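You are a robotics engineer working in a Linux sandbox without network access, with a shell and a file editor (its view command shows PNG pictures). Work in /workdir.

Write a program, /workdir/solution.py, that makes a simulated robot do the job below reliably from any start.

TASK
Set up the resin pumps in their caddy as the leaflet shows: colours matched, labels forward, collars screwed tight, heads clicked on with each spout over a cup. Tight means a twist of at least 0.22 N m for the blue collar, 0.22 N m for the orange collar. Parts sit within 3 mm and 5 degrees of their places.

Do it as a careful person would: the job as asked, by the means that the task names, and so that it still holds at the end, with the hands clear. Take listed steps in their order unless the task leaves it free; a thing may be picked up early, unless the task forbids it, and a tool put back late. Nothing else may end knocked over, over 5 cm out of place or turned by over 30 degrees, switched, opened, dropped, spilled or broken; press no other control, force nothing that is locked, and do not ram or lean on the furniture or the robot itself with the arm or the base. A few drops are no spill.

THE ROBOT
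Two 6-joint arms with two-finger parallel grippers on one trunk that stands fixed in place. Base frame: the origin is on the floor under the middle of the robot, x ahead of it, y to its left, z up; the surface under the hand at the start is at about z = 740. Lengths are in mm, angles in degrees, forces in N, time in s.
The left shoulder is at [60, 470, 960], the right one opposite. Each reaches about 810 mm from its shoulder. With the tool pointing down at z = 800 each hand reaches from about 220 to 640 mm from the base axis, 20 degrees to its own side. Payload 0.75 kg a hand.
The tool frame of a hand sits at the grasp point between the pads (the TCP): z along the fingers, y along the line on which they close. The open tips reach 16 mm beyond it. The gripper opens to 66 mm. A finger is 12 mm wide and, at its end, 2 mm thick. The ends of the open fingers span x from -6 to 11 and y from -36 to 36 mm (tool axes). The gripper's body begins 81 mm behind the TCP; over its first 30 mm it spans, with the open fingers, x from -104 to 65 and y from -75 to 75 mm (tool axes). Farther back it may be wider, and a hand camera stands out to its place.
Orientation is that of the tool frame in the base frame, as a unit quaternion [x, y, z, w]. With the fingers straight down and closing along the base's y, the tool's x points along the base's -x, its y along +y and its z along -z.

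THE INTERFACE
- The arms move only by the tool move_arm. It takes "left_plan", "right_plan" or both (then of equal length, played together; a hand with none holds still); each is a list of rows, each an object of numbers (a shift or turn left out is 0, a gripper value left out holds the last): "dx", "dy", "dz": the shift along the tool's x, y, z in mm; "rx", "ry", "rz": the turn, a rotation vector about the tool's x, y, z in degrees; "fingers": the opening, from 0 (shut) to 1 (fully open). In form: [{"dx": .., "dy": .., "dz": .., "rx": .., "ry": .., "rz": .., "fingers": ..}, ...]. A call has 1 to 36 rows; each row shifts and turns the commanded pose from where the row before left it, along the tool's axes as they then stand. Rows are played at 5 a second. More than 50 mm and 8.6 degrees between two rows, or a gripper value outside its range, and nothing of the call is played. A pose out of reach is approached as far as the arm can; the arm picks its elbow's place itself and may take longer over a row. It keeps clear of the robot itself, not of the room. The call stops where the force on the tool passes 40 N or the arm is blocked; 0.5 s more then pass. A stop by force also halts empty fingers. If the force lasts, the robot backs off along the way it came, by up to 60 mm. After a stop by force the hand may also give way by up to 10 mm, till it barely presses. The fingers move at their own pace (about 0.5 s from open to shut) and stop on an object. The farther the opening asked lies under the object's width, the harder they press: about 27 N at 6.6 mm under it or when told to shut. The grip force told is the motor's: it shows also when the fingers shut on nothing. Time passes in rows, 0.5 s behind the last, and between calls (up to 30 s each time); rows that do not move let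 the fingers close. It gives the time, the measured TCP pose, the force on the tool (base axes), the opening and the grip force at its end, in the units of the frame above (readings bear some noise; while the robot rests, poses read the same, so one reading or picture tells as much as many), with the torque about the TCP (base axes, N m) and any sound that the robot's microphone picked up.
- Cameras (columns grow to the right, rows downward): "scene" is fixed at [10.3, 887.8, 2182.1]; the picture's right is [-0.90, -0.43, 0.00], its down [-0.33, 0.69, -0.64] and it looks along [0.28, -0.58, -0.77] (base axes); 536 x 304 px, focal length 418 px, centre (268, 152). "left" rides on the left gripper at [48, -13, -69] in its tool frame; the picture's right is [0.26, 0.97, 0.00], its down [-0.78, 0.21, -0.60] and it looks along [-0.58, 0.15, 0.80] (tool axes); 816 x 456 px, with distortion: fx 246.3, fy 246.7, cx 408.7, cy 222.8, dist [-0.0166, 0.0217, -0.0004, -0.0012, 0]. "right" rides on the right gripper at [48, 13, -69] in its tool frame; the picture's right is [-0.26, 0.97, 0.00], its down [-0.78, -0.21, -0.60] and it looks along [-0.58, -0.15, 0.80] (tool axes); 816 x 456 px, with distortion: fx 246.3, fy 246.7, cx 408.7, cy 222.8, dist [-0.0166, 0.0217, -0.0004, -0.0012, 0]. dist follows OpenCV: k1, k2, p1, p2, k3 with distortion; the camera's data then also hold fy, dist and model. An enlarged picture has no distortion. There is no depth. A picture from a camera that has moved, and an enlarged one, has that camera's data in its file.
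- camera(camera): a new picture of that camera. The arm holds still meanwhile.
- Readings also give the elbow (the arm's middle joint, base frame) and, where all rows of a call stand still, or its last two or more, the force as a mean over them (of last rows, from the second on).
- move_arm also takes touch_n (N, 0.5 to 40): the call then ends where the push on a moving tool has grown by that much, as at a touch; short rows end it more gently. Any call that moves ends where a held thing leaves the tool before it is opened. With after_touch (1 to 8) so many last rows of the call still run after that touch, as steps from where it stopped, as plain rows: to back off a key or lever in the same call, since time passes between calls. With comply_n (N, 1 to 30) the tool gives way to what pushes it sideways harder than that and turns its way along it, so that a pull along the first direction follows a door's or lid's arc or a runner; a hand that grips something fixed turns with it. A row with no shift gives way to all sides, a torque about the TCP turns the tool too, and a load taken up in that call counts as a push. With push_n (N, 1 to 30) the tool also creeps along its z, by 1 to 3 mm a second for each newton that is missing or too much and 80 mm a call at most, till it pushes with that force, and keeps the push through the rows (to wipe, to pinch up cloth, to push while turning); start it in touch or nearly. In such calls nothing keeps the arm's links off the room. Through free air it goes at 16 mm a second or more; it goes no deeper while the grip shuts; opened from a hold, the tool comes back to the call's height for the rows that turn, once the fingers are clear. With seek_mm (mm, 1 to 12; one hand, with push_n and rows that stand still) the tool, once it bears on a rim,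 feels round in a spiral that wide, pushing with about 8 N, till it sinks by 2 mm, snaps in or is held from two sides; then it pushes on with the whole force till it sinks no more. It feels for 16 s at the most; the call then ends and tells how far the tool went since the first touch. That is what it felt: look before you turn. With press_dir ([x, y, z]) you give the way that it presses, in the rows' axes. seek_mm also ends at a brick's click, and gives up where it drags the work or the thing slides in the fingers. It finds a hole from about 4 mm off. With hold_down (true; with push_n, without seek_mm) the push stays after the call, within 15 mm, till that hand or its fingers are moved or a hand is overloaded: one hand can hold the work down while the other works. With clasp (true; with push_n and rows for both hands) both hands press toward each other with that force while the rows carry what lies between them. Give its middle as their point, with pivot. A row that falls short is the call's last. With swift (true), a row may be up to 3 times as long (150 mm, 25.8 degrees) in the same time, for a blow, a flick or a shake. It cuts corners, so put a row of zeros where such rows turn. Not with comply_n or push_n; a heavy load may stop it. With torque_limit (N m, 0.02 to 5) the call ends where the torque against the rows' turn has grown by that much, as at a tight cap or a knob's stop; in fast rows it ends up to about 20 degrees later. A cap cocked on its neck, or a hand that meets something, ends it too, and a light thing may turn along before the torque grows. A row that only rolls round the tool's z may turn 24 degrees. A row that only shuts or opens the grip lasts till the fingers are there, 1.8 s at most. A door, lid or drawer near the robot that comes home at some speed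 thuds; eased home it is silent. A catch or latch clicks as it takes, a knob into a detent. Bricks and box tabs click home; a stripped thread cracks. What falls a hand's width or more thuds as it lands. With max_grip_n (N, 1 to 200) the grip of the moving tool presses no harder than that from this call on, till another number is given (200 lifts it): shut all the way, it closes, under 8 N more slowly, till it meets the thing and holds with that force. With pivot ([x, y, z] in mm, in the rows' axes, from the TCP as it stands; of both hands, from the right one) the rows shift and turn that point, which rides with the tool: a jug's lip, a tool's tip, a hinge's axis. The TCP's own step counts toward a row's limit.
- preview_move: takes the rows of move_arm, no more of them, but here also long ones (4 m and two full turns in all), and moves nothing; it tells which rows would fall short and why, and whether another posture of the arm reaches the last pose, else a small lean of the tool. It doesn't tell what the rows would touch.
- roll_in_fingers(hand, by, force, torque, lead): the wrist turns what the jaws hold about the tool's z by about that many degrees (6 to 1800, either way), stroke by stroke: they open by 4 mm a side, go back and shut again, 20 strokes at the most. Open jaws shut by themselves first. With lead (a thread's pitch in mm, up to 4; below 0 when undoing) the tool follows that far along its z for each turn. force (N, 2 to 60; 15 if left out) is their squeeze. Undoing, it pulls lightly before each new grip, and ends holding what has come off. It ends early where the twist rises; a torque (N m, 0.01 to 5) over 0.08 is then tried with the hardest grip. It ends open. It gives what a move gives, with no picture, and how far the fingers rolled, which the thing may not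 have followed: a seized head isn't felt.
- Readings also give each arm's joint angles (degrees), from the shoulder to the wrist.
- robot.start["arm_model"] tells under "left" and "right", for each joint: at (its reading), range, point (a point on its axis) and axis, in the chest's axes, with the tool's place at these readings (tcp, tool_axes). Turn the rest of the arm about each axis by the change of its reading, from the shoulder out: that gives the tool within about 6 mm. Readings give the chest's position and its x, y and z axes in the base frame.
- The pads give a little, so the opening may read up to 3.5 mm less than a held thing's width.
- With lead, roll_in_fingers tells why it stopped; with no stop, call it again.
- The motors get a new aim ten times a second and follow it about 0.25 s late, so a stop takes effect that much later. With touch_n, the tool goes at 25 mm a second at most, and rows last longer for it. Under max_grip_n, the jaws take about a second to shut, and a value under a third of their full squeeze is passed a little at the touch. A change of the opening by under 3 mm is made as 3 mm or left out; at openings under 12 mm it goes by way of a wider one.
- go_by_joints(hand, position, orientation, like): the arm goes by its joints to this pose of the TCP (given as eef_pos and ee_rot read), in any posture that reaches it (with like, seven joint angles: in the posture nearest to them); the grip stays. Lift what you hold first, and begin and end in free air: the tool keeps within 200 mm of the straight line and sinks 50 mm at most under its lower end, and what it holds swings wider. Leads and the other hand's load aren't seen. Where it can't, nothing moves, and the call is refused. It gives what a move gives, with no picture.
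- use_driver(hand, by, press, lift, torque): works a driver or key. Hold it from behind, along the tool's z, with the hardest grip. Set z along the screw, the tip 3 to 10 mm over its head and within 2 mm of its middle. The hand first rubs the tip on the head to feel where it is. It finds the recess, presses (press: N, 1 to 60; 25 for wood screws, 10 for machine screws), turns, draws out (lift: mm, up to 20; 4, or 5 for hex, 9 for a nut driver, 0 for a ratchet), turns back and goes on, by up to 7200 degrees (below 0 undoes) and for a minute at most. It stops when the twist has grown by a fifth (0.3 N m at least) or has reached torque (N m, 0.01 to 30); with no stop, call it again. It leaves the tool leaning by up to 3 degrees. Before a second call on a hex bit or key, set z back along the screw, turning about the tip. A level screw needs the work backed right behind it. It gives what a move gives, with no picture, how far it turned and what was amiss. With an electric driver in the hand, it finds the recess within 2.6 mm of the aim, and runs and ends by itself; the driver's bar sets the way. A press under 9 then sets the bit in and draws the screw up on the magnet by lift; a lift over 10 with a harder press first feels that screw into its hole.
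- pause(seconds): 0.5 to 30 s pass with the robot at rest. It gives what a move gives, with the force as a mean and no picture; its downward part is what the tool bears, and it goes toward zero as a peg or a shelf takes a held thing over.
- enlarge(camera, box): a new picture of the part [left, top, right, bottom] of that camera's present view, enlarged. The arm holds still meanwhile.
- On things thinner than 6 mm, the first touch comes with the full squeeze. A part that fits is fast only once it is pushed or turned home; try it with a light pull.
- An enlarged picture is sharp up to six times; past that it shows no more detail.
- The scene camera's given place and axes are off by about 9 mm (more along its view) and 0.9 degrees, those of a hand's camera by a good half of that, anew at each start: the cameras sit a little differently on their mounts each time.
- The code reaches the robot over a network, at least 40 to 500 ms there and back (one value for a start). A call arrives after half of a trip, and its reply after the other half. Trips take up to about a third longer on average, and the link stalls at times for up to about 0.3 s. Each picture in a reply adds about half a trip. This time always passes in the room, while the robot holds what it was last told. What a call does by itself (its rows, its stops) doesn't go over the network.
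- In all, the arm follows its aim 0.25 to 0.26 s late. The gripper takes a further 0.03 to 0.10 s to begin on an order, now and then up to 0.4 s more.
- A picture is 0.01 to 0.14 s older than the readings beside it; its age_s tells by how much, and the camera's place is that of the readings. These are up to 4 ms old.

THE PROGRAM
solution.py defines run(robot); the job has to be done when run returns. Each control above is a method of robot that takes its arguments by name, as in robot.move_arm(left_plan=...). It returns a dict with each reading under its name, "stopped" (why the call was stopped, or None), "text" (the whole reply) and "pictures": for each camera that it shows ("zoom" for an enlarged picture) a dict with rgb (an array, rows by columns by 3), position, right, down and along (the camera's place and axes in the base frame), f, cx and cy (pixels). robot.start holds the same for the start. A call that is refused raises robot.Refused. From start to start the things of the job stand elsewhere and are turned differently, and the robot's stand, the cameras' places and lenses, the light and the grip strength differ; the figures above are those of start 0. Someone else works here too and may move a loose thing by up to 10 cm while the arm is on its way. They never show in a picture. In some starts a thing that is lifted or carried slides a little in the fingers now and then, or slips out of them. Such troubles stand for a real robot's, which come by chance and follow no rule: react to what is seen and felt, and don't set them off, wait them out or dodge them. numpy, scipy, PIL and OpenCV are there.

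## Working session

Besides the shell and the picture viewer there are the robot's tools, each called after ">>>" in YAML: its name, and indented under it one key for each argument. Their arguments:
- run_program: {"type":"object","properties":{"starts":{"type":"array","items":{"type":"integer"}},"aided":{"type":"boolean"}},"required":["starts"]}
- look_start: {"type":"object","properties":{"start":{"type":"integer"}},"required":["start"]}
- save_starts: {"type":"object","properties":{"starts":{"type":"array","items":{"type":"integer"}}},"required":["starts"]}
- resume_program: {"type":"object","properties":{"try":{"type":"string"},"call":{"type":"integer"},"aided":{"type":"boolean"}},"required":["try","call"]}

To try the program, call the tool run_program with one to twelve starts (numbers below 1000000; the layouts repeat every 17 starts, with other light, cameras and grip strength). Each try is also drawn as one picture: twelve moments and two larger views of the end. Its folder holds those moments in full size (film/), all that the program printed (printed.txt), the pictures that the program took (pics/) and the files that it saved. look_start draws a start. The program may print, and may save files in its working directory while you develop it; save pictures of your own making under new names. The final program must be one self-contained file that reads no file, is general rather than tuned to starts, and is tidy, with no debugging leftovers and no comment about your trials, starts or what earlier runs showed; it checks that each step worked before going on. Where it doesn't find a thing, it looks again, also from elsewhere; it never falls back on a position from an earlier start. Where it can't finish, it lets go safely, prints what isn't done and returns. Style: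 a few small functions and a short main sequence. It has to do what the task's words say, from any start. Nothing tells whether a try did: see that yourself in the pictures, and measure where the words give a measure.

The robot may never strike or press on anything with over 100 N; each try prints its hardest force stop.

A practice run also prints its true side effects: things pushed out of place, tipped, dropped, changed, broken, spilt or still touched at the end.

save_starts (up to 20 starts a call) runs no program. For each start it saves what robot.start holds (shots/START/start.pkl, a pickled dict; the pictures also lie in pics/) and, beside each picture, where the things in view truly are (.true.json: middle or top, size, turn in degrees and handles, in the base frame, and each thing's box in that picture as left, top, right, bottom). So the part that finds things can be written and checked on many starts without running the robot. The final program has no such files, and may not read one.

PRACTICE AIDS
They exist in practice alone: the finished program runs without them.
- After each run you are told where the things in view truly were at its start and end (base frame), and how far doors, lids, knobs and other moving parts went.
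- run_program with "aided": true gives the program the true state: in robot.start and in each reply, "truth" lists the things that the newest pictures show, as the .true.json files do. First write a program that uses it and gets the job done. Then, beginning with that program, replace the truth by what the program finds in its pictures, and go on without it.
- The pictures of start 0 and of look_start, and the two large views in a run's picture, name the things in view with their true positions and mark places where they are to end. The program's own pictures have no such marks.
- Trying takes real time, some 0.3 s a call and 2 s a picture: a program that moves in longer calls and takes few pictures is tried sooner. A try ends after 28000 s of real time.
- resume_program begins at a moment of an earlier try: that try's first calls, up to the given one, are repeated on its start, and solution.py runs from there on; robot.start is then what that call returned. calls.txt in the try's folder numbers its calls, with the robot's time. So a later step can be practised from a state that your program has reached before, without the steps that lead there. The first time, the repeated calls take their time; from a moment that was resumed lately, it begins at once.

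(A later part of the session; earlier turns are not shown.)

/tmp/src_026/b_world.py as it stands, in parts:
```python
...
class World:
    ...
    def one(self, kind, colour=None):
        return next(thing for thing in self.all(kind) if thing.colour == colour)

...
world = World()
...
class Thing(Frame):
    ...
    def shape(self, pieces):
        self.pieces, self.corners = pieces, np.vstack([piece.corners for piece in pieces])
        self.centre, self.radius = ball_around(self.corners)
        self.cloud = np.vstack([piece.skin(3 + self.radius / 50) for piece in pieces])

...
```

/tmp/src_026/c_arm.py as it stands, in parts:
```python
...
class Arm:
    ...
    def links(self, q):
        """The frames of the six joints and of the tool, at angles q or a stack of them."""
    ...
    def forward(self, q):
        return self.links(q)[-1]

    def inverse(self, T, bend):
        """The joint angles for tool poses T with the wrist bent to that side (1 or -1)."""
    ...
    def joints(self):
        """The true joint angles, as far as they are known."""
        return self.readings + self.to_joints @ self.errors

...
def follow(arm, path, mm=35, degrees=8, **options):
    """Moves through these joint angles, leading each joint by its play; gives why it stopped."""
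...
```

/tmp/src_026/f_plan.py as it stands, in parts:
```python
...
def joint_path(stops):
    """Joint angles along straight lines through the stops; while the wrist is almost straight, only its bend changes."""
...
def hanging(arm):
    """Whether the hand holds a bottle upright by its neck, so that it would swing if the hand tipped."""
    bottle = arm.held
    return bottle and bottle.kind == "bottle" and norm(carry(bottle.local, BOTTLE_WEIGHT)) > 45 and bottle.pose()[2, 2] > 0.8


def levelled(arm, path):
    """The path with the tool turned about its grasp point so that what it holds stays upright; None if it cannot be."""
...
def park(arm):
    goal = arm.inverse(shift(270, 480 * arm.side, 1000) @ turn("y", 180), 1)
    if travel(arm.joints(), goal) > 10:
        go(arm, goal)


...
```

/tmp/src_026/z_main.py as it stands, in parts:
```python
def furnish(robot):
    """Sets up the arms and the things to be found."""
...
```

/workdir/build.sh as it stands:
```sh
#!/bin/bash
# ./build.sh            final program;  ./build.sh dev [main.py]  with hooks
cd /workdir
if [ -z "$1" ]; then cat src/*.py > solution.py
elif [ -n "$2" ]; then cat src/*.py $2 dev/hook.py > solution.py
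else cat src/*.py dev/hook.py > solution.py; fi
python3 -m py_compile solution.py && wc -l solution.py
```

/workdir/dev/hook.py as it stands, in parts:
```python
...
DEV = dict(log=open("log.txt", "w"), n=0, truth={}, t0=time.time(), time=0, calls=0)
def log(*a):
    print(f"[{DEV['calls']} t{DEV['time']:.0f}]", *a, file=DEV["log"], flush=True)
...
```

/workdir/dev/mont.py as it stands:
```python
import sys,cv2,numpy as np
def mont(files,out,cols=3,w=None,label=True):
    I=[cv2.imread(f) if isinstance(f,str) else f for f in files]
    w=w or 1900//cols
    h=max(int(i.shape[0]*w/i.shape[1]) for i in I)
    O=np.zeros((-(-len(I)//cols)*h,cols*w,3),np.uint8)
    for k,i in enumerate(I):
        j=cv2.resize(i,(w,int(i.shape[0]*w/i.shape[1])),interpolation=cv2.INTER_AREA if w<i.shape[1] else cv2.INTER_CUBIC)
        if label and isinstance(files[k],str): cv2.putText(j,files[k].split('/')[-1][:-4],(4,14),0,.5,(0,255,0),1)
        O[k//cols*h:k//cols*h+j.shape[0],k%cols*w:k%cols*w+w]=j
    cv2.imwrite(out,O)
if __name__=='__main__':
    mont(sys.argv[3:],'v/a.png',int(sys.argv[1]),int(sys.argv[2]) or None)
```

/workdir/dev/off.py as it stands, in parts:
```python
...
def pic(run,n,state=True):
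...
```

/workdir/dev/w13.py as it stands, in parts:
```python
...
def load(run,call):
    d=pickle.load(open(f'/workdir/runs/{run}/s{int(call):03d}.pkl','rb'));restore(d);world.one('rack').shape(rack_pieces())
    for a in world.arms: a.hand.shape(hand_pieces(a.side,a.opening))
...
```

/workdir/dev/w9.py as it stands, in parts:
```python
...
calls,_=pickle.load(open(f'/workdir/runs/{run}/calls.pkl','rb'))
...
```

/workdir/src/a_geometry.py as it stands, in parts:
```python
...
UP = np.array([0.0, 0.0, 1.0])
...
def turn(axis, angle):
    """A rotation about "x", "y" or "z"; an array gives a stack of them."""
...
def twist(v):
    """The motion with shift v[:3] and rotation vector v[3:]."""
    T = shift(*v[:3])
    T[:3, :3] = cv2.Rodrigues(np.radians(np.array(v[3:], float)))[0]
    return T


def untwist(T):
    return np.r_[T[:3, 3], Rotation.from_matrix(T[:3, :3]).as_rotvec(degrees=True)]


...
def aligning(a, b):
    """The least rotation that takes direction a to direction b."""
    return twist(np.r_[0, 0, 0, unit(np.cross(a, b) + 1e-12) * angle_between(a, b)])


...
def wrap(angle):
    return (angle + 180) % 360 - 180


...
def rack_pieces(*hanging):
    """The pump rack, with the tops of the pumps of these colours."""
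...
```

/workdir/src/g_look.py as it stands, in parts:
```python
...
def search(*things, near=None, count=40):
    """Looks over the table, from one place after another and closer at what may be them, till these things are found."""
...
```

```bash
cd /workdir/dev; W=120 ./lg 026_start6 327 335;  W=120 ./lg 026_start6 360 372;  W=120 ./lg 026_start4 214 221
```

```text
[327] PIC 90 left f 568
[327] blue bottle q 0.84 seen 0.81 chi 1 [3.1 -3.9 0.3] tilt 0/0 yaw 29/-60
[328] left 5 [550.6, 128.2, 864.9] F [-9.0, 9.5, 1.5] w 46.9 
[329] left 2 {'max_grip_n': 200} [551.2, 128.1, 865.4] F [-7.5, 7.2, 3.4] w 27.0 
[330] left 8 [549.3, 129.0, 898.0] F [1.7, -1.9, -9.6] w 27.0 
[331] PIC 91 left f 509
[331] blue bottle q 0.72 seen 0.59 chi 0 [5.2 -5.1 -0.8] tilt 1/1 yaw 30/-60
[331] >> set_down left 
[332] left 36 [388.7, -56.5, 932.6] F [-3.6, 3.5, -1.6] w 26.4 
[333] left 13 [393.8, -100.7, 928.4] F [-11.4, 11.9, -2.3] w 26.4 
[334] PIC 92 left f 516
[334] blue bottle q 0.97 seen 0.72 chi 0 [1.6 -0.7 0.2] tilt 33/34 yaw -84/-177
[334] << refit 1
[334] !! set_down the blue bottle cannot be set down as it is held
[334] !! install the blue bottle cannot be set down as it is held
[334] 
[334] >> recover
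[335] left 7 [394.2, -99.5, 970.8] F [-1.2, 0.6, -9.4] w 26.4 
[335] >> set_down left 
[360] left 3 [259.2, 123.5, 869.5] F [9.4, -7.5, -5.1] w 46.9 
[361] left 2 {'max_grip_n': 200} [259.1, 123.5, 869.7] F [9.1, -6.8, -0.2] w 26.4 
[362] left 7 [259.4, 125.1, 909.9] F [1.2, -0.1, -8.3] w 26.4 
[363] PIC 100 left f 516
[363] blue bottle q 0.88 seen 0.64 chi 0 [4.6 -0.4 -0.8] tilt 1/1 yaw 105/16
[363] >> set_down left 
[364] left 36 [399.1, -80.0, 967.7] F [-3.1, 9.2, -2.5] w 26.4 
[365] left 5 [395.9, -94.8, 915.4] F [-4.4, 14.3, -1.7] w 26.4 
[366] PIC 101 left f 521
[366] blue bottle q 0.98 seen 0.67 chi 0 [0.5 -1.2 -0.7] tilt 12/12 yaw -99/172
[366] << refit 1
[367] left 8 [394.1, -99.4, 923.5] F [-6.7, 15.7, -3.7] w 26.4 
[368] PIC 102 left f 551
[368] blue bottle q 0.98 seen 0.67 chi 0 [0.1 -0.6 -1.3] tilt 0/0 yaw -100/171
[368] >> call_watcher left 
[369] right 16 [405.5, -175.6, 817.3] F [-6.1, -3.0, 3.4] w 66.0 
[370] PIC 103 left f 554
[370] blue bottle q 0.98 seen 0.67 chi 0 [1. -0.8 -1.2] tilt 0/0 yaw -99/171
[371] PIC 104 right f 308
[371] blue bottle q 0.89 seen 0.80 chi 3 [0.4 -1. -0.6] tilt 0/0 yaw -100/171
[371] caddy q 0.75 seen 0.61 chi 7 [-0.4 -0.9 0. ] tilt 0/0 yaw 170/170
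[372] left 4 [394.2, -99.3, 922.2] F [6.7, -17.5, -5.8] w 26.4 
[214] left 3 [584.3, 128.9, 870.7] F [-12.6, 5.7, 1.8] w 47.7 
[215] left 2 {'max_grip_n': 200} [584.6, 128.8, 870.8] F [-12.5, 5.3, 1.0] w 27.2 
[216] left 9 [581.3, 129.9, 906.9] F [-0.1, 0.6, -8.9] w 27.2 
[217] PIC 77 left f 497
[217] blue bottle q 0.94 seen 0.68 chi 0 [6.9 2.5 -0.6] tilt 0/1 yaw 32/122
[217] >> set_down left 
[218] left 36 [461.7, -18.6, 931.0] F [6.8, -9.8, -6.3] w 26.4 
[219] left 19 [383.8, -106.7, 920.5] F [-3.9, 14.3, -2.3] w 26.4 
[220] PIC 78 left f 499
[220] blue bottle q 0.92 seen 0.76 chi 0 [7.6 0.1 -0.2] tilt 36/36 yaw 70/164
[220] << refit 1
[220] !! set_down the blue bottle cannot be set down as it is held
[220] !! install the blue bottle cannot be set down as it is held
[220] 
[220] >> recover
[221] left 7 [384.8, -106.3, 966.0] F [-0.1, -1.5, -9.8] w 26.4 
[221] >> set_down left 
```

```bash
cd /workdir/dev; python3 - <<'P'
import pickle
c,_=pickle.load(open('/workdir/runs/026_start6/calls.pkl','rb'))
for i in (710,711): print(c[i][2]['text'][-900:]); print(c[i][2]['left_joint angles'],c[i][2]['left_elbow'])
P
grep -n "PIC" ../runs/026_start6/log.txt | awk -F'[][ ]' '$2>690 && $2<711' | tail -3; cat w9.py
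```

```text
, 0.162]
left_force: [2.5, 1.2, -7.9]
left_ft_torque: [0.05, -0.26, 0.19]
left_gripper_width: 66.0
left_finger_force: 0.0
left_joint angles: [115.4, 26.7, 0.0, 64.1, -58.1, 60.7, -128.3]
left_elbow: [-21.0, 300.0, 1201.0]
left hand out of reach, approached as far as the arm can: row 10 (row 10: the arm would meet the robot's body; short by 9.0 mm and 1.0 degrees)
right_eef_pos: [283.4, -91.1, 893.7]
right_ee_rot: [-0.088, 0.984, 0.004, -0.155]
right_force: [0.6, 0.5, 9.3]
right_ft_torque: [-0.09, 0.21, 0.05]
right_gripper_width: 33.8
right_finger_force: 30.0
right_joint angles: [53.4, 29.1, 0.0, 82.3, 13.7, 80.7, 39.4]
right_elbow: [178.0, -311.1, 1192.9]
left joints allow a turn about the tool's z of: [40.0, -20.0]
the left wrist leant on something, up to 10 N
chest position: [0.0, -0.0, 960.1]
chest axes: [[1.0, 0.0, 0.0001], [0.0, 1.0, 0.0001], [-0.0001, -0.0001, 1.0]]
stops so far: 1
[115.4, 26.7, 0.0, 64.1, -58.1, 60.7, -128.3] [-21.0, 300.0, 1201.0]
1, -59.3, 61.7, -123.5]
left_elbow: [-23.1, 287.8, 1192.1]
left hand out of reach, approached as far as the arm can: row 2 (row 2: the arm would meet the robot's body; short by 21.0 mm and 5.0 degrees)
right_eef_pos: [283.4, -91.1, 893.8]
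right_ee_rot: [-0.088, 0.984, 0.004, -0.155]
right_force: [-3.4, -4.0, -1.5]
right_ft_torque: [0.22, -0.11, 0.0]
right_gripper_width: 33.8
right_finger_force: 30.2
right_joint angles: [53.4, 29.1, 0.0, 82.3, 13.7, 80.7, 39.4]
right_elbow: [178.0, -311.1, 1192.9]
left joints allow a turn about the tool's z of: [50.0, -290.0]
the left forearm leant on something, up to 69 N
chest position: [0.1, -0.0, 960.1]
chest axes: [[1.0, 0.0, 0.0], [0.0, 1.0, 0.0], [0.0, 0.0, 1.0]]
hardest press of base, trunk or arm so far: 69 N
stops so far: 2
stopped in row 3 (left hand): the arm was blocked (forearm on the robot's body); the commanded pose is now the measured one
[114.6, 29.5, 0.0, 53.1, -59.3, 61.7, -123.5] [-23.1, 287.8, 1192.1]
1337:[696 t1305] PIC 179 left f 699
1342:[698 t1308] PIC 180 right f 516
1344:[699 t1308] PIC 181 left f 870
from off import *
run,n,c0,c1=sys.argv[1],*map(int,sys.argv[2:5])
p=pic(run,n);world.one('rack').shape(rack_pieces())
print([(str(t),t.middle().round().tolist()) for t in world.all('cup','bottle')])
calls,_=pickle.load(open(f'/workdir/runs/{run}/calls.pkl','rb'))
arm=[a for a in world.arms if a.name+'_plan' in calls[c0-1][1]][0]
room=Room(arm);load=load_points(arm.held,arm.held and arm.held.local)
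T=arm.forward(arm.readings+arm.lead);q=arm.readings;e=arm.joints()-arm.readings
for c in range(c0,c1+1):
    for i,r in enumerate(calls[c-1][1][arm.name+'_plan']):
        T=T@twist([r.get(k,0) for k in ("dx","dy","dz","rx","ry","rz")])
        qs=np.array([arm.inverse(T,b) for b in (1,-1)]);q=qs[np.abs(qs-q).max(1).argmin()]
        low=carry(arm.forward(q+e),load)[:,2].min() if load is not None else 0
        if i%2==0: print(c,i,T[:3,3],q,'clear',room.clearance(q+e,arm.opening,load).round(),'low',round(low))
    print('end',calls[c-1][2][arm.name+'_eef_pos'],calls[c-1][2][arm.name+'_joint angles'])
```

View /workdir/start0/pics/000_scene.png

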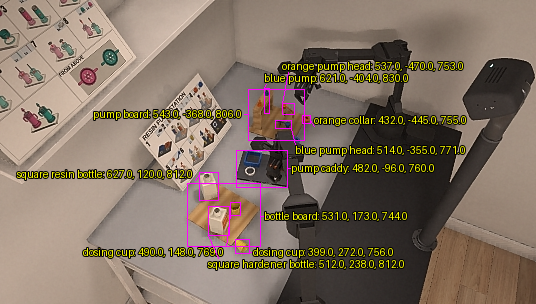

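```bash
cd /workdir; grep -h "out of reach\|leant\|blocked\|stopped in" runs/026*/log.txt | grep -v "torque\|held thing" | sed 's/  */ /g' | cut -c1-330 | head -30; python3 - <<'P'
import pickle
c,_=pickle.load(open('/workdir/runs/026_start6/calls.pkl','rb'))
print(c[710][2].keys(), c[710][2]['stopped'])
P
cd dev; python3 w9.py 026_start6 181 711 711 | head -8 | cut -c1-120;  python3 w9.py 026_start6 91 332 333 | cut -c1-120
```

```text
[97 t209] move_arm right 9 {} [362.5, -125.0, 780.9] F [2.8, 6.0, 1.5] w 54.1 stopped in row 9 (right hand): the arm was blocked; the commanded pose is now the measured one
[161 t311] move_arm left 25 {} [447.6, 2.6, 983.7] F [6.9, -7.5, -4.6] w 44.7 left hand out of reach, approached as far as the arm can: row 8 (row 8: the arm can't take that pose from this posture; short by 21.0 mm and 6.0 degrees)
[398 t778] move_arm left 21 {} [339.6, 64.9, 923.8] F [-2.9, 3.8, 1.3] w 66.0 left hand out of reach, approached as far as the arm can: row 14 (row 14: the arm can't take that pose from this posture; short by 18.0 mm and 5.0 degrees)
[420 t802] move_arm left 29 {} [435.9, 210.5, 1027.1] F [0.2, -2.4, -4.3] w 66.0 left hand out of reach, approached as far as the arm can: row 12 (row 12: the arm can't take that pose from this posture; short by 16.0 mm and 5.0 degrees)
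[421 t803] move_arm left 12 {} [434.6, 210.5, 1025.3] F [-0.5, -0.3, -4.7] w 66.0 left hand out of reach, approached as far as the arm can: row 1 (row 1: the arm can't take that pose from this posture; short by 24.0 mm and 7.0 degrees)
[422 t804] move_arm left 12 {} [434.4, 210.6, 1025.3] F [2.3, -3.0, -3.5] w 66.0 left hand out of reach, approached as far as the arm can: row 1 (row 1: the arm can't take that pose from this posture; short by 25.0 mm and 7.0 degrees)
[577 t1118] move_arm left 36 {} [455.1, 301.4, 940.2] F [6.3, -1.6, -3.0] w 66.0 left hand out of reach, approached as far as the arm can: row 19 (row 19: the arm can't take that pose from this posture; short by 22.0 mm and 7.0 degrees)
[95 t209] move_arm right 9 {} [360.7, -127.7, 785.1] F [-4.5, -4.4, -0.5] w 55.7 stopped in row 9 (right hand): the arm was blocked; the commanded pose is now the measured one
[243 t485] move_arm left 36 {} [403.6, 299.7, 845.7] F [0.1, 1.0, -4.4] w 65.5 left hand out of reach, approached as far as the arm can: row 16 (row 16: the arm can't take that pose from this posture; short by 7.0 mm and 2.0 degrees)
[245 t487] move_arm left 12 {} [402.9, 300.5, 845.3] F [0.7, -0.7, -2.7] w 65.5 left hand out of reach, approached as far as the arm can: row 1 (row 1: the arm can't take that pose from this posture; short by 23.0 mm and 7.0 degrees)
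[218 t397] move_arm right 2 {} [347.3, -115.5, 782.2] F [-1.7, -2.3, 0.3] w 66.0 right hand out of reach, approached as far as the arm can: row 1 (row 1: the arm can't take that pose from this posture; short by 0.0 mm and 3.0 degrees)
[739 t1285] move_arm right 31 {} [638.0, -376.3, 1108.2] F [-7.3, -3.0, 0.5] w 65.7 right hand out of reach, approached as far as the arm can: row 14 (row 14: the arm can't take that pose from this posture; short by 9.0 mm and 3.0 degrees)
[97 t207] move_arm right 10 {} [362.6, -110.9, 784.0] F [-1.0, -3.1, 1.4] w 54.8 stopped in row 10 (right hand): the arm was blocked; the commanded pose is now the measured one
[84 t179] move_arm right 36 {} [391.3, -129.1, 789.3] F [-6.1, -2.3, 1.4] w 58.8 stopped in row 36 (right hand): the arm was blocked; the commanded pose is now the measured one
[443 t758] move_arm right 20 {} [466.4, -362.9, 880.8] F [1.6, -0.6, -2.6] w 66.0 right hand out of reach, approached as far as the arm can: row 10 (row 10: the arm can't take that pose from this posture; short by 9.0 mm and 3.0 degrees)
[711 t1332] move_arm left 36 {} [-57.2, -121.5, 1104.0] F [2.5, 1.2, -7.9] w 66.0 left hand out of reach, approached as far as the arm can: row 10 (row 10: the arm would meet the robot's body; short by 9.0 mm and 1.0 degrees) | the left wrist leant on something, up to 10 N
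[712 t1333] move_arm left 12 {} [-52.8, -141.1, 1153.2] F [-1.7, -3.7, 2.3] w 66.0 left hand out of reach, approached as far as the arm can: row 2 (row 2: the arm would meet the robot's body; short by 21.0 mm and 5.0 degrees) | the left forearm leant on something, up to 69 N | hardest press of base, trunk or arm so far: 69 N | s
[713 t1334] move_arm right 2 {} [283.0, -91.6, 893.9] F [-2.5, -3.5, -0.6] w 53.9 the left forearm leant on something, up to 21 N | hardest press of base, trunk or arm so far: 69 N
[838 t1620] move_arm left 36 {} [-131.7, 4.4, 1451.2] F [7.5, 5.3, -3.5] w 65.3 left hand out of reach, approached as far as the arm can: row 32 (row 32: the arm would meet the robot's body; short by 29.0 mm and 6.0 degrees) | hardest press of base, trunk or arm so far: 69 N
[839 t1621] move_arm left 17 {} [-132.5, 4.9, 1451.3] F [9.7, 5.2, -2.6] w 65.6 left hand out of reach, approached as far as the arm can: row 1 (row 1: the arm would meet the robot's body; short by 34.0 mm and 6.0 degrees) | hardest press of base, trunk or arm so far: 69 N
[208 t360] move_arm left 15 {} [562.0, 127.6, 899.5] F [-4.1, 5.7, 1.7] w 65.9 left hand out of reach, approached as far as the arm can: row 6 (row 6: the arm can't take that pose from this posture; short by 9.0 mm and 3.0 degrees)
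[530 t923] move_arm left 36 {} [-111.0, -125.4, 1172.1] F [-0.1, -1.1, -4.0] w 65.9 left hand out of reach, approached as far as the arm can: row 12 (row 12: the arm would meet the robot's body; short by 29.0 mm and 4.0 degrees)
[531 t925] move_arm left 14 {} [-115.7, -83.7, 1027.0] F [-4.7, -8.2, 0.2] w 65.9 left hand out of reach, approached as far as the arm can: row 5 (row 5: the arm would meet the robot's body; short by 34.0 mm and 4.0 degrees)
[682 t1241] move_arm right 34 {} [479.0, -272.7, 912.6] F [4.9, 2.7, -3.1] w 15.8 right hand out of reach, approached as far as the arm can: row 12 (row 12: the arm can't take that pose from this posture; short by 19.0 mm and 6.0 degrees)
[695 t1265] move_arm right 23 {} [367.7, -229.2, 975.5] F [-0.7, 1.0, -4.2] w 35.7 right hand out of reach, approached as far as the arm can: row 12 (row 12: the arm can't take that pose from this posture; short by 23.0 mm and 7.0 degrees)
dict_keys(['stopped', 'text', 'time', 'left_eef_pos', 'left_ee_rot', 'left_force', 'left_ft_torque', 'left_gripper_width', 'left_finger_force', 'left_joint angles', 'left_elbow', 'left hand out of reach, approached as far as the arm can', 'right_eef_pos', 'right_ee_rot', 'right_force', 'right_ft_torque', 'right_gripper_width', 'right_finger_force', 'right_joint angles', 'right_elbow', "left joints allow a turn about the tool's z of", 'the left wrist leant on something, up to 10 N', 'chest position', 'chest axes', 'stops so far']) None
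[('blue bottle', [391.0, -114.0, 819.0]), ('cup', [454.0, 123.0, 770.0]), ('orange bottle', [282.0, -94.0, 820.0]), ('cu
711 0 [207.7 -72.9 932.4] [-93.4  39.7  77.9  72.   71.3 135.4] clear 40.0 low 0
711 2 [ 144.7 -101.1  971.6] [-99.   36.3  74.2  68.3  68.5 133.8] clear 40.0 low 0
711 4 [  79.7 -118.9 1013.6] [-104.3   33.    70.7   64.7   65.9  132.3] clear 40.0 low 0
711 6 [  14.5 -126.1 1058.3] [-109.5   29.8   67.2   61.2   63.3  130.8] clear 40.0 low 0
711 8 [ -49.2 -122.8 1105.5] [-114.6   26.6   63.8   57.8   60.8  129.4] clear 40.0 low 0
711 10 [ -94.9 -111.5 1145.9] [-118.3   23.7   61.5   54.7   58.8  127.7] clear 40.0 low 0
711 12 [ -16.4 -111.6 1140.1] [-111.1   21.    65.7   53.5   59.3  121.5] clear 40.0 low 0
[('blue bottle', [551.0, 116.0, 846.0]), ('cup', [455.0, 123.0, 770.0]), ('bottle', [622.0, 220.0, 812.0]), ('cup', [451
332 0 [549.4 132.2 935.1] [-51.2  47.7  57.6  60.6  76.9  81.4] clear 40.0 low 819
332 2 [545.5 136.9 989.6] [-51.2  41.1  59.5  60.6  76.9  81.4] clear 40.0 low 873
332 4 [ 539.2  137.5 1012.1] [-51.1  37.3  60.6  57.9  76.1  77.2] clear 40.0 low 895
332 6 [530.8 128.9 990.1] [-50.9  37.6  60.9  51.3  74.6  68.3] clear 40.0 low 872
332 8 [522.9 120.3 959.7] [-50.7  39.3  61.   45.8  73.4  60.7] clear 40.0 low 843
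332 10 [511.8 109.4 942.4] [-50.6  39.5  61.1  39.1  71.9  51.7] clear 40.0 low 831
332 12 [499.9  97.6 929.3] [-50.4  39.5  61.3  32.6  70.5  42.8] clear 40.0 low 827
332 14 [487.6  84.7 916.9] [-50.2  39.7  61.4  26.1  69.   34. ] clear 40.0 low 825
332 16 [475.2  71.6 907.9] [-50.   39.7  61.6  19.6  67.6  25.3] clear 40.0 low 827
332 18 [463.2  57.7 901.1] [-49.8  39.9  61.7  13.3  66.2  16.6] clear 40.0 low 831
332 20 [451.2  43.8 895.5] [-49.6  40.1  61.9   6.9  64.7   8. ] clear 40.0 low 834
332 22 [440.2  29.4 894.5] [-49.4  40.1  62.1   0.7  63.4  -0.4] clear 40.0 low 840
332 24 [429.8  15.1 893.7] [-49.2  40.3  62.2  -5.5  62.   -8.8] clear 40.0 low 837
332 26 [420.2   1.2 896.2] [-49.1  40.3  62.4 -11.7  60.6 -17.2] clear 40.0 low 833
332 28 [411.8 -12.7 899.5] [-48.9  40.5  62.5 -17.8  59.3 -25.5] clear 40.0 low 827
332 30 [404.6 -25.9 904. ] [-48.7  40.7  62.7 -23.8  57.9 -33.7] clear 40.0 low 822
332 32 [398.7 -38.6 911.8] [-48.5  40.7  62.9 -29.8  56.6 -41.9] clear 40.0 low 819
332 34 [394.4 -50.6 919.1] [-48.4  40.9  63.  -35.8  55.3 -50. ] clear 40.0 low 816
end [388.7, -56.5, 932.6] [48.8, 40.0, 0.0, 62.7, 37.2, 55.5, 54.0]
333 0 [391.5 -61.8 929.7] [-48.2  40.9  63.1 -41.8  54.  -58.1] clear 39.0 low 818
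333 2 [389.8 -71.8 938.3] [-48.   41.1  63.3 -47.7  52.7 -66. ] clear 39.0 low 820
333 4 [389.9 -81.2 950.4] [-47.8  41.1  63.4 -53.5  51.4 -74. ] clear 40.0 low 828
333 6 [391.4 -89.4 960.8] [-47.7  41.3  63.5 -59.4  50.1 -82. ] clear 40.0 low 838
333 8 [394.  -96.3 971.1] [-47.5  41.5  63.7 -65.2  48.8 -89.8] clear 40.0 low 847
333 10 [ 398.6 -101.5  920.5] [-47.5  47.5  61.3 -65.5  48.7 -90.3] clear 17.0 low 797
333 12 [ 398.6 -101.5  920.5] [-47.5  47.5  61.3 -65.5  48.7 -90.3] clear 17.0 low 797
end [393.8, -100.7, 928.4] [47.8, 46.4, 0.0, 61.5, 64.1, 49.3, 90.4]
```

```bash
cd /workdir/dev; cat > w20.py <<'P'
from off import *
import re
for f in sorted(glob.glob(f'/workdir/runs/{sys.argv[1]}_*/calls.pkl')):
    calls,_=pickle.load(open(f,'rb'));last=-9
    for i,(n,k,r) in enumerate(calls):
        m=re.search(r'(\w+) hand out of reach.*row (\d+) \((.*)\)',r['text'])
        if not m or n!='move_arm':continue
        if i-last<3: last=i;continue
        last=i
        arm=[a for a in world.arms if a.name==m.group(1)][0]
        j=i-1
        while calls[j][0]!='move_arm':j-=1
        conv=lambda r:np.delete(r[arm.name+'_joint angles'],2)*np.array([-arm.side,1,1,-arm.side,1,-arm.side])
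        q=conv(calls[j][2]);T=arm.forward(q);qs=[q]
        for row in k[arm.name+'_plan']:
            T=T@twist([row.get(x,0) for x in("dx","dy","dz","rx","ry","rz")])
            c=np.array([arm.inverse(T,b) for b in(1,-1)]);c[:,[3,5]]=q[[3,5]]+wrap(c[:,[3,5]]-q[[3,5]]);q=c[np.nan_to_num(np.abs(c-q).max(1),nan=999).argmin()];qs.append(q)
        row=int(m.group(2));print(f.split('/')[-2],i+1,arm.name,'row',row,'of',len(qs)-1,m.group(3)[-62:-22])
        print('   start',qs[0].round(),'end plan',qs[-1].round());print('   before',qs[max(row-3,0)].round(),'at',qs[row].round(),'got',conv(r).round())
P
python3 w20.py 026; python3 - <<'P'
import pickle
s=pickle.load(open('/workdir/shots/0/start.pkl','rb'))
print([j['range'] for j in s['arm_model']['left']['joints']] if 'joints' in s['arm_model']['left'] else s['arm_model']['left'])
P
```

```text
026_start10 161 left row 8 of 25  that pose from this posture; short by 2
   start [ -73.   43.   83.  -74.  -39. -128.] end plan [  2. -27. 127.   1.  80.  -1.]
   before [-55.  26.  94. -57. -15. -96.] at [-50.  22.  96. -50.   5. -92.] got [ -50.   22.   97.  -42.   -1. -100.]
026_start10 398 left row 14 of 21  that pose from this posture; short by 1
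   start [  4. -27. 128.  -2.  79.   2.] end plan [-78.  24. 116. -36. -36. -59.]
   before [-51.   7. 120. -24.  16. -39.] at [-56.  10. 119. -28.  -5. -42.] got [-55.  10. 120. -21.   0. -47.]
026_start10 420 left row 12 of 29  that pose from this posture; short by 1
   start [-77.  24. 115. -36. -35. -58.] end plan [  3. -26. 127.   0.  80.   0.]
   before [-42.  -5. 127. -32. -17. -32.] at [-34.  -8. 125. -34.   4. -27.] got [-35.  -8. 127. -14.  -1. -47.]
026_start10 577 left row 19 of 36  that pose from this posture; short by 2
   start [-56.  27. 115.  44. -49. 110.] end plan [  4. -26. 127.  -0.  80.   1.]
   before [-23.   1. 132.  17. -14.  62.] at [-22.  -3. 133.  12.   6.  59.] got [-23.  -2. 133.  23.  -1.  48.]
026_start13 243 left row 16 of 36 e that pose from this posture; short by 
   start [-59.  42. 104.  20. -31.  69.] end plan [  2. -28. 127.   3.  80.   3.]
   before [-30.   8. 139. -11. -17.  54.] at [-26.   6. 138. -33.   2.  67.] got [-26.   6. 139.  16.  -2.  18.]
026_start16 218 right row 1 of 2 e that pose from this posture; short by 
   start [ 48.  32. 101.  11.  40. 134.] end plan [ 48.  32. 101.  11.  40. 134.]
   before [ 48.  32. 101.  11.  40. 134.] at [ 48.  32. 101.  11.  40. 134.] got [ 48.  32. 101.  11.  40. 134.]
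026_start4 739 right row 14 of 31 e that pose from this posture; short by 
   start [ -5. -28. 130.   4.  82.  -5.] end plan [  24.   50.   61. -132.  -84.   13.]
   before [  8.   6.  99. -54.  18.   1.] at [  9.   9.  96. -68.  -3.  11.] got [  9.   9.  97. -56.   0.  -2.]
026_start6 443 right row 10 of 20 e that pose from this posture; short by 
   start [ 28.  29. 136. -76. -60.  63.] end plan [ -3. -29. 128.  -1.  78.  -7.]
   before [ 17.   9. 133. -50. -20.  38.] at [ 15.   4. 132. -49.   3.  38.] got [ 15.   5. 133. -52.  -0.  41.]
026_start6 711 left row 10 of 36 m would meet the robot's body; short by 
   start [-91.  42.  80.  73.  72. 136.] end plan [-13. -18. 117.  36.  65.  35.]
   before [-110.   29.   67.   61.   64.  131.] at [-117.   25.   62.   56.   60.  129.] got [-115.   27.   64.   58.   61.  128.]
026_start6 838 left row 32 of 36  would meet the robot's body; short by 2
   start [  6. -28. 129.  -3.  82.   7.] end plan [-113.   -1.   73.   60.   14.  -36.]
   before [-113.   -4.   71.   57.   12.  -36.] at [-114.   -3.   70.   60.  -10.  -39.] got [-111.   -4.   72.   62.   -4.  -40.]
026_start8 208 left row 6 of 15 e that pose from this posture; short by 
   start [-25.  34. 107.  50. -34. -82.] end plan [ -51.   40.   69.   41.   51. -131.]
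   before [-29.  29. 102.  48. -24. -89.] at [ -34.   30.   94.   53.    3. -106.] got [-34.  30.  96.  34.  -0. -87.]
026_start8 530 left row 12 of 36  would meet the robot's body; short by 2
   start [-88.  38.  73.  62.  62. -80.] end plan [-28. -14. 108.  36.  59. -15.]
   before [-110.   25.   61.   50.   53.  -86.] at [-118.   21.   56.   46.   50.  -88.] got [-117.   23.   59.   48.   51.  -88.]
026_start8 682 right row 12 of 34  that pose from this posture; short by 1
   start [ -3.  22. 112. -12.  44.  88.] end plan [ 70.   9. 138.  27. -63. 145.]
   before [ 24.   8. 125.   3.  12. 109.] at [ 25.   7. 126.   2.  -5. 112.] got [ 25.   7. 125.  -4.   1. 117.]
026_start8 695 right row 12 of 23  that pose from this posture; short by 2
   start [ 73.   3. 148.  29. -69. 143.] end plan [ -3. -28. 127.   2.  80.   0.]
   before [ 42. -13. 140.  19. -17.  84.] at [ 38. -14. 139.  16.   6.  78.] got [ 38. -14. 140.   7.  -1.  87.]
{'at': [54.63, 29.45, 0.0, 62.09, 0.1, 89.88, 54.17], 'range': [[-175.0, 175.0], [-104.0, 70.0], [0.0, 0.0], [2.0, 178.0], [-175.0, 175.0], [-105.0, 126.0], [-175.0, 175.0]], 'point': [[60.0, 470.0, -48.1], [60.0, 470.0, 0.0], [60.0, 470.0, 0.0], [175.4, 307.4, 232.0], [291.1, 144.4, 226.6], [349.0, 62.9, 223.9], [347.3, 64.9, 119.2]], 'axis': [[0.0, 0.0, -1.0], [0.8155, 0.5788, 0.0], [0.0, 0.0, 0.0], [0.8155, 0.5788, 0.0], [-0.5786, 0.8152, 0.0267], [0.8154, 0.5789, -0.0017], [0.0157, -0.0191, 0.9997]], 'slides': [False, False, False, False, False, False, False], 'tcp': [345.9, 66.7, 24.3], 'tool_axes': [[-0.9999, 0.007, 0.015], [0.0073, 0.9998, 0.019], [-0.0149, 0.0191, -0.9997]]}
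```

```bash
cd /workdir/dev; python3 - <<'P'
import pickle,numpy as np
np.set_printoptions(precision=1,suppress=True)
for run,a,b in (('026_start10',419,425),('026_start13',242,248)):
  c,_=pickle.load(open(f'/workdir/runs/{run}/calls.pkl','rb'))
  for i in range(a,b):
    n,k,r=c[i]
    if n=='move_arm' and 'left_plan' in k: print(i+1,len(k['left_plan']),np.array([[x.get(y,0) for y in("dx","dy","dz","rx","ry","rz")] for x in k['left_plan'][:2]]).ravel(),r['left_joint angles'],r.get('left hand out of reach, approached as far as the arm can','')[:8],r['time'])
    else: print(i+1,n)
P
W=140 ./lg 026_start10 419 427
```

```text
420 29 [-21.6 -23.1 -22.4   3.7  -2.3   2.8 -23.  -18.7 -25.6   3.9  -2.8   3.6] [34.8, -8.0, 0.0, 127.0, 13.8, -1.4, 47.1] row 12 ( 802.1
421 12 [ 18.3  19.9  -1.8  -5.7   5.3  -0.   -2.5  14.9 -11.1  -4.    2.3   1.7] [34.8, -8.0, 0.0, 126.9, 13.3, -0.6, 47.7] row 1 (r 803.0
422 12 [17.9 19.4 -1.7 -5.6  5.1 -0.  -1.  23.6 -8.2 -5.7  3.1  2.5] [34.8, -8.0, 0.0, 126.9, 12.9, -0.5, 48.1] row 1 (r 803.9
423 move_arm
424 move_arm
425 12 [17.7 19.5 -1.7 -5.6  5.1 -0.  -1.4 23.7 -8.3 -5.8  3.   2.6] [-2.8, -27.3, 0.0, 127.5, 1.1, 79.5, -0.5]  810.5
243 36 [ 21.2  15.1 -25.3  -2.4   3.1  -1.7  26.9   2.8 -27.9  -1.4   4.4  -1.9] [26.1, 6.3, 0.0, 138.7, -15.7, -1.6, -17.6] row 16 ( 485.0
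244 1 [0 0 0 0 0 0] [26.1, 6.2, 0.0, 138.7, -16.5, -1.2, -17.0]  486.1
245 12 [25.  -7.8 -1.7  2.3  7.2 -0.  18.   8.2 -7.5  0.2  5.  -3.7] [26.1, 6.2, 0.0, 138.6, -20.0, -1.0, -13.7] row 1 (r 487.2
246 12 [ 25.2  -5.9  -1.7   1.7   7.3  -0.   18.   10.6 -10.3  -0.2   5.5  -3.4] [-0.4, -27.0, 0.0, 127.5, -3.9, 79.6, -0.8]  490.5
247 move_arm
248 move_arm
[419] right 4 [289.1, -112.9, 895.7] F [-1.8, -1.9, 13.5] w 33.8 
[419] << ease_down 2.7
[420] left 29 [435.9, 210.5, 1027.1] F [0.2, -2.4, -4.3] w 66.0 left hand out of reach, approached as far as the arm can: row 12 (row 12: th
[421] left 12 [434.6, 210.5, 1025.3] F [-0.5, -0.3, -4.7] w 66.0 left hand out of reach, approached as far as the arm can: row 1 (row 1: the
[422] left 12 [434.4, 210.6, 1025.3] F [2.3, -3.0, -3.5] w 66.0 left hand out of reach, approached as far as the arm can: row 1 (row 1: the 
[422] >> let_go right 54.3
[423] right 2 [289.4, -112.0, 889.8] F [0.4, 0.3, 2.6] w 53.8 
[424] right 7 [291.5, -112.3, 936.4] F [-0.7, 2.6, -3.3] w 53.8 
[424] >> locate orange collar 1
[425] left 12 [271.4, 476.4, 1001.1] F [6.9, -0.4, 2.2] w 66.0 
[426] right 6 [294.9, -117.3, 959.8] F [1.5, 1.1, -3.5] w 65.8 
[427] PIC 135 right f 825
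[427] orange collar q 0.94 seen 0.94 chi 4 [-0.5 2.7 1.1] tilt 0/0 yaw 12/85
[427] SITS orange collar [2. 2.8 0.3 0. ]
[427] >> tighten orange collar
```

```bash
cd /workdir/dev; cat > m_sing.py <<'P'

def run(robot):
    furnish(robot)
    arm = world.arms[0]
    for a in world.arms: park(a)
    for q4 in (0, 45):
        base = np.array([-20, -5, 120, q4, 12, 20.])
        follow(arm, joint_path(np.array([arm.joints(), base])))
        log("AT", arm.readings)
        for step, first in ((8.4, 3.6), (8.4, 6), (8.4, 7.8), (4, 4), (4, 2), (2, 1)):
            line = ""
            for lateral in (-4, -3, -2, -1.5, -1, -0.5, 0, 0.5, 1, 1.5, 2, 3, 4):
                q = arm.readings.copy(); T0 = arm.forward(q)
                bends = q[4] - first - step * np.arange(0, 1 + int(24 / step))
                poses = [T0]
                for k, b in enumerate(np.r_[q[4], bends]):
                    L = arm.links(np.r_[q[:4], b, q[5]])
                    poses.append(L[4] @ turn("z", lateral) @ inv(L[4]) @ L[-1])
                rows = [dict(zip(("dx", "dy", "dz", "rx", "ry", "rz"), untwist(inv(A) @ B).tolist())) for A, B in zip(poses, poses[1:])]
                r = robot.robot.preview_move(left_plan=rows)
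                if lateral == 4 and step == 2: log(r["text"][:900])
                line += " x" if "short" in r["text"] and "none" not in r["text"][:200] else " ."
                DEV.setdefault("texts", []).append(r["text"])
            log("SING", q4, step, first, line)
    pickle.dump(DEV["texts"], open("texts.pkl", "wb"))
P
cd ..; ./build.sh dev dev/m_sing.py
```

```text
2403 solution.py
```

>>> run_program:
  starts: [0]
  aided: true

```text
start 0: the program ran to its end; ended at 68 s after 160 calls; force stops 0; side effects: none; picture: runs/027_start0/film.png
truly, at the start (base frame, mm): pump caddy middle [482.0, -96.0, 760.0], turned -165.0 degrees; square resin bottle middle [627.0, 120.0, 812.0], turned -43.0 degrees; blue pump middle [621.0, -404.0, 830.0], turned -87.0 degrees; dosing cup middle [490.0, 148.0, 769.0], turned -107.0 degrees; square hardener bottle middle [512.0, 238.0, 812.0], turned -83.0 degrees; orange pump middle [616.0, -324.0, 830.0], turned -87.0 degrees; dosing cup middle [399.0, 272.0, 756.0], turned 65.0 degrees; blue collar middle [421.0, -298.0, 754.0], turned 157.0 degrees; blue pump head middle [514.0, -355.0, 771.0], turned 93.0 degrees; orange collar middle [432.0, -445.0, 755.0], turned 174.0 degrees; orange pump head middle [537.0, -470.0, 753.0], turned -111.0 degrees; bottle board middle [531.0, 173.0, 744.0], turned -97.0 degrees; pump board middle [543.0, -368.0, 806.0], turned -87.0 degrees
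truly, at the end (base frame, mm): pump caddy middle [482.0, -96.0, 760.0], turned -165.0 degrees; square resin bottle middle [627.0, 120.0, 812.0], turned -43.0 degrees; blue pump middle [621.0, -404.0, 830.0], turned -87.0 degrees; dosing cup middle [490.0, 148.0, 769.0], turned -107.0 degrees; square hardener bottle middle [512.0, 238.0, 812.0], turned -83.0 degrees; orange pump middle [616.0, -324.0, 830.0], turned -87.0 degrees; dosing cup middle [399.0, 272.0, 756.0], turned 65.0 degrees; blue collar middle [421.0, -298.0, 754.0], turned 157.0 degrees; blue pump head middle [514.0, -355.0, 771.0], turned 93.0 degrees; orange collar middle [432.0, -445.0, 755.0], turned 174.0 degrees; orange pump head middle [537.0, -470.0, 753.0], turned -111.0 degrees; bottle board middle [531.0, 173.0, 744.0], turned -97.0 degrees; pump board middle [543.0, -368.0, 806.0], turned -87.0 degrees
```

```bash
cd /workdir; grep -v move_arm runs/027_start0/log.txt | grep -v preview_move | cut -c1-300 | head -50; python3 -c "
import pickle,collections
t=pickle.load(open('runs/027_start0/texts.pkl','rb'))
print(collections.Counter(x[:110] for x in t).most_common(6))"
```

```text
[3 t10] AT [-20.3  -4.9 120.3   1.1  12.7  19.5]
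[3 t10] SING 0 8.4 3.6  . x x x x . . . . x x x x
[3 t10] SING 0 8.4 6  x x x x x x . . x x x x x
[3 t10] SING 0 8.4 7.8  x x x x x x . . x x x x x
[3 t10] SING 0 4 4  x x x x x x . . x x x x .
[3 t10] SING 0 4 2  x x x x x x . . x x x x .
[3 t10] every row is in reach
[3 t10] SING 0 2 1  . x x x x x . . . x x x .
[4 t40] AT [-19.9  -4.7 119.8  47.2  11.6  17.9]
[4 t40] SING 45 8.4 3.6  x x x x x x . . . x x x x
[4 t40] SING 45 8.4 6  . x x x x x . . x x x x x
[4 t40] SING 45 8.4 7.8  x x x x x x . . x x x x x
[4 t40] SING 45 4 4  x x x x x . . . x x x x x
[4 t40] SING 45 4 2  x x x x x . . . x x x x x
[4 t40] left hand would fall short: row 10, 12, 14 (row 10: joint 4 at its end (1 is at the shoulder); short by 4.0 mm and 2.0 degrees; another posture of the arm reaches the last pose)
[4 t40] SING 45 2 1  . x x x x x . . x x x x x
[4 t40] real 26 cpu 1
[('every row is in reach', 37), ("left hand would fall short: row 4, 5, 6, 7, 8 (row 4: the arm can't take that pose from this posture; short by", 10), ("left hand would fall short: row 3, 4 (row 3: the arm can't take that pose from this posture; short by 6.0 mm a", 9), ("left hand would fall short: row 3, 4 (row 3: the arm can't take that pose from this posture; short by 5.0 mm a", 8), ("left hand would fall short: row 3, 4 (row 3: the arm can't take that pose from this posture; short by 17.0 mm ", 8), ("left hand would fall short: row 3, 4 (row 3: the arm can't take that pose from this posture; short by 14.0 mm ", 6)]
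```

```bash
cd /workdir/dev; cat > w21.py <<'P'
from off import *
p=pic('026_start6',91);world.one('rack').shape(rack_pieces())
arm=world.arms[0];print(hanging(arm),arm.joints())
goal=np.array([-47.5,47.5,61.3,-65.5,48.7,-90.3])+arm.joints()-arm.readings
start=arm.joints()
for lift in (0,14,26,42):
    r=np.array([0,-lift,.3*lift,0,0,0]);path=joint_path(np.vstack([start,start+r,goal+r,goal]))
    poses=arm.forward(path)
    for T in poses: T[:3,:3]=aligning(T[:3,:3]@arm.held.local[:3,2],UP)[:3,:3]@T[:3,:3]
    level=arm.inverse(poses,np.sign(path[:,4]));print(lift,levelled(arm,path) is not None);print(np.c_[level,poses[:,:3,3]][::len(level)//7].round())
P
python3 w21.py
```

```text
True [-52.6  52.2  55.9  62.3  75.   78.9]
0 False
[[ -53.   52.   57.   63.   74.   77.  548.  113.  903.]
 [ -56.   nan   nan   nan   nan   nan  519.   96.  858.]
 [ -56.   nan   nan   nan   nan   nan  484.   68.  829.]
 [ -52.   nan   nan   nan   nan   nan  448.   32.  817.]
 [ -46.   nan   nan   nan   nan   nan  418.   -8.  823.]
 [ -42.   nan   nan   nan   nan   nan  397.  -47.  845.]
 [ -44.   65.   36.  -61.   77.  -85.  389.  -82.  878.]
 [ -48.   48.   61.  -66.   47.  -91.  394. -108.  919.]]
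14 False
[[ -53.   51.   57.   63.   75.   78.  548.  113.  915.]
 [ -54.   48.   45.   60.   88.   88.  531.  115. 1000.]
 [ -57.   nan   nan   nan   nan   nan  497.   83.  956.]
 [ -54.   nan   nan   nan   nan   nan  457.   41.  936.]
 [ -46.   nan   nan   nan   nan   nan  420.   -5.  942.]
 [ -42.   nan   nan   nan   nan   nan  393.  -47.  970.]
 [ -45.   47.   45.  -59.   73.  -98.  381.  -80. 1014.]
 [ -48.   42.   59.  -60.   51. -100.  390. -104.  984.]]
26 False
[[ -53.   51.   57.   63.   75.   78.  548.  113.  914.]
 [ -53.   35.   49.   59.   86.   99.  525.  143. 1104.]
 [ -57.   nan   nan   nan   nan   nan  492.  108. 1059.]
 [ -54.   nan   nan   nan   nan   nan  446.   55. 1034.]
 [ -44.   nan   nan   nan   nan   nan  401.    1. 1045.]
 [ -42.   nan   nan   nan   nan   nan  369.  -43. 1088.]
 [ -48.   29.   50.  -49.   64. -122.  359.  -68. 1150.]
 [ -48.   45.   61.  -64.   49.  -95.  393. -107.  945.]]
42 False
[[ -53.   51.   57.   63.   75.   78.  548.  113.  915.]
 [ -53.   32.   48.   59.   89.  103.  515.  155. 1140.]
 [ -56.   39.   24.   65.  109.  110.  469.  166. 1188.]
 [ -56.   nan   nan   nan   nan   nan  421.  100. 1152.]
 [ -42.   nan   nan   nan   nan   nan  365.   38. 1167.]
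 [ -43.   31.   31.  -57.   93. -120.  323.   -3. 1223.]
 [ -48.   25.   47.  -46.   69. -128.  342.  -49. 1200.]
 [ -48.   44.   60.  -63.   49.  -97.  392. -106.  958.]]
```

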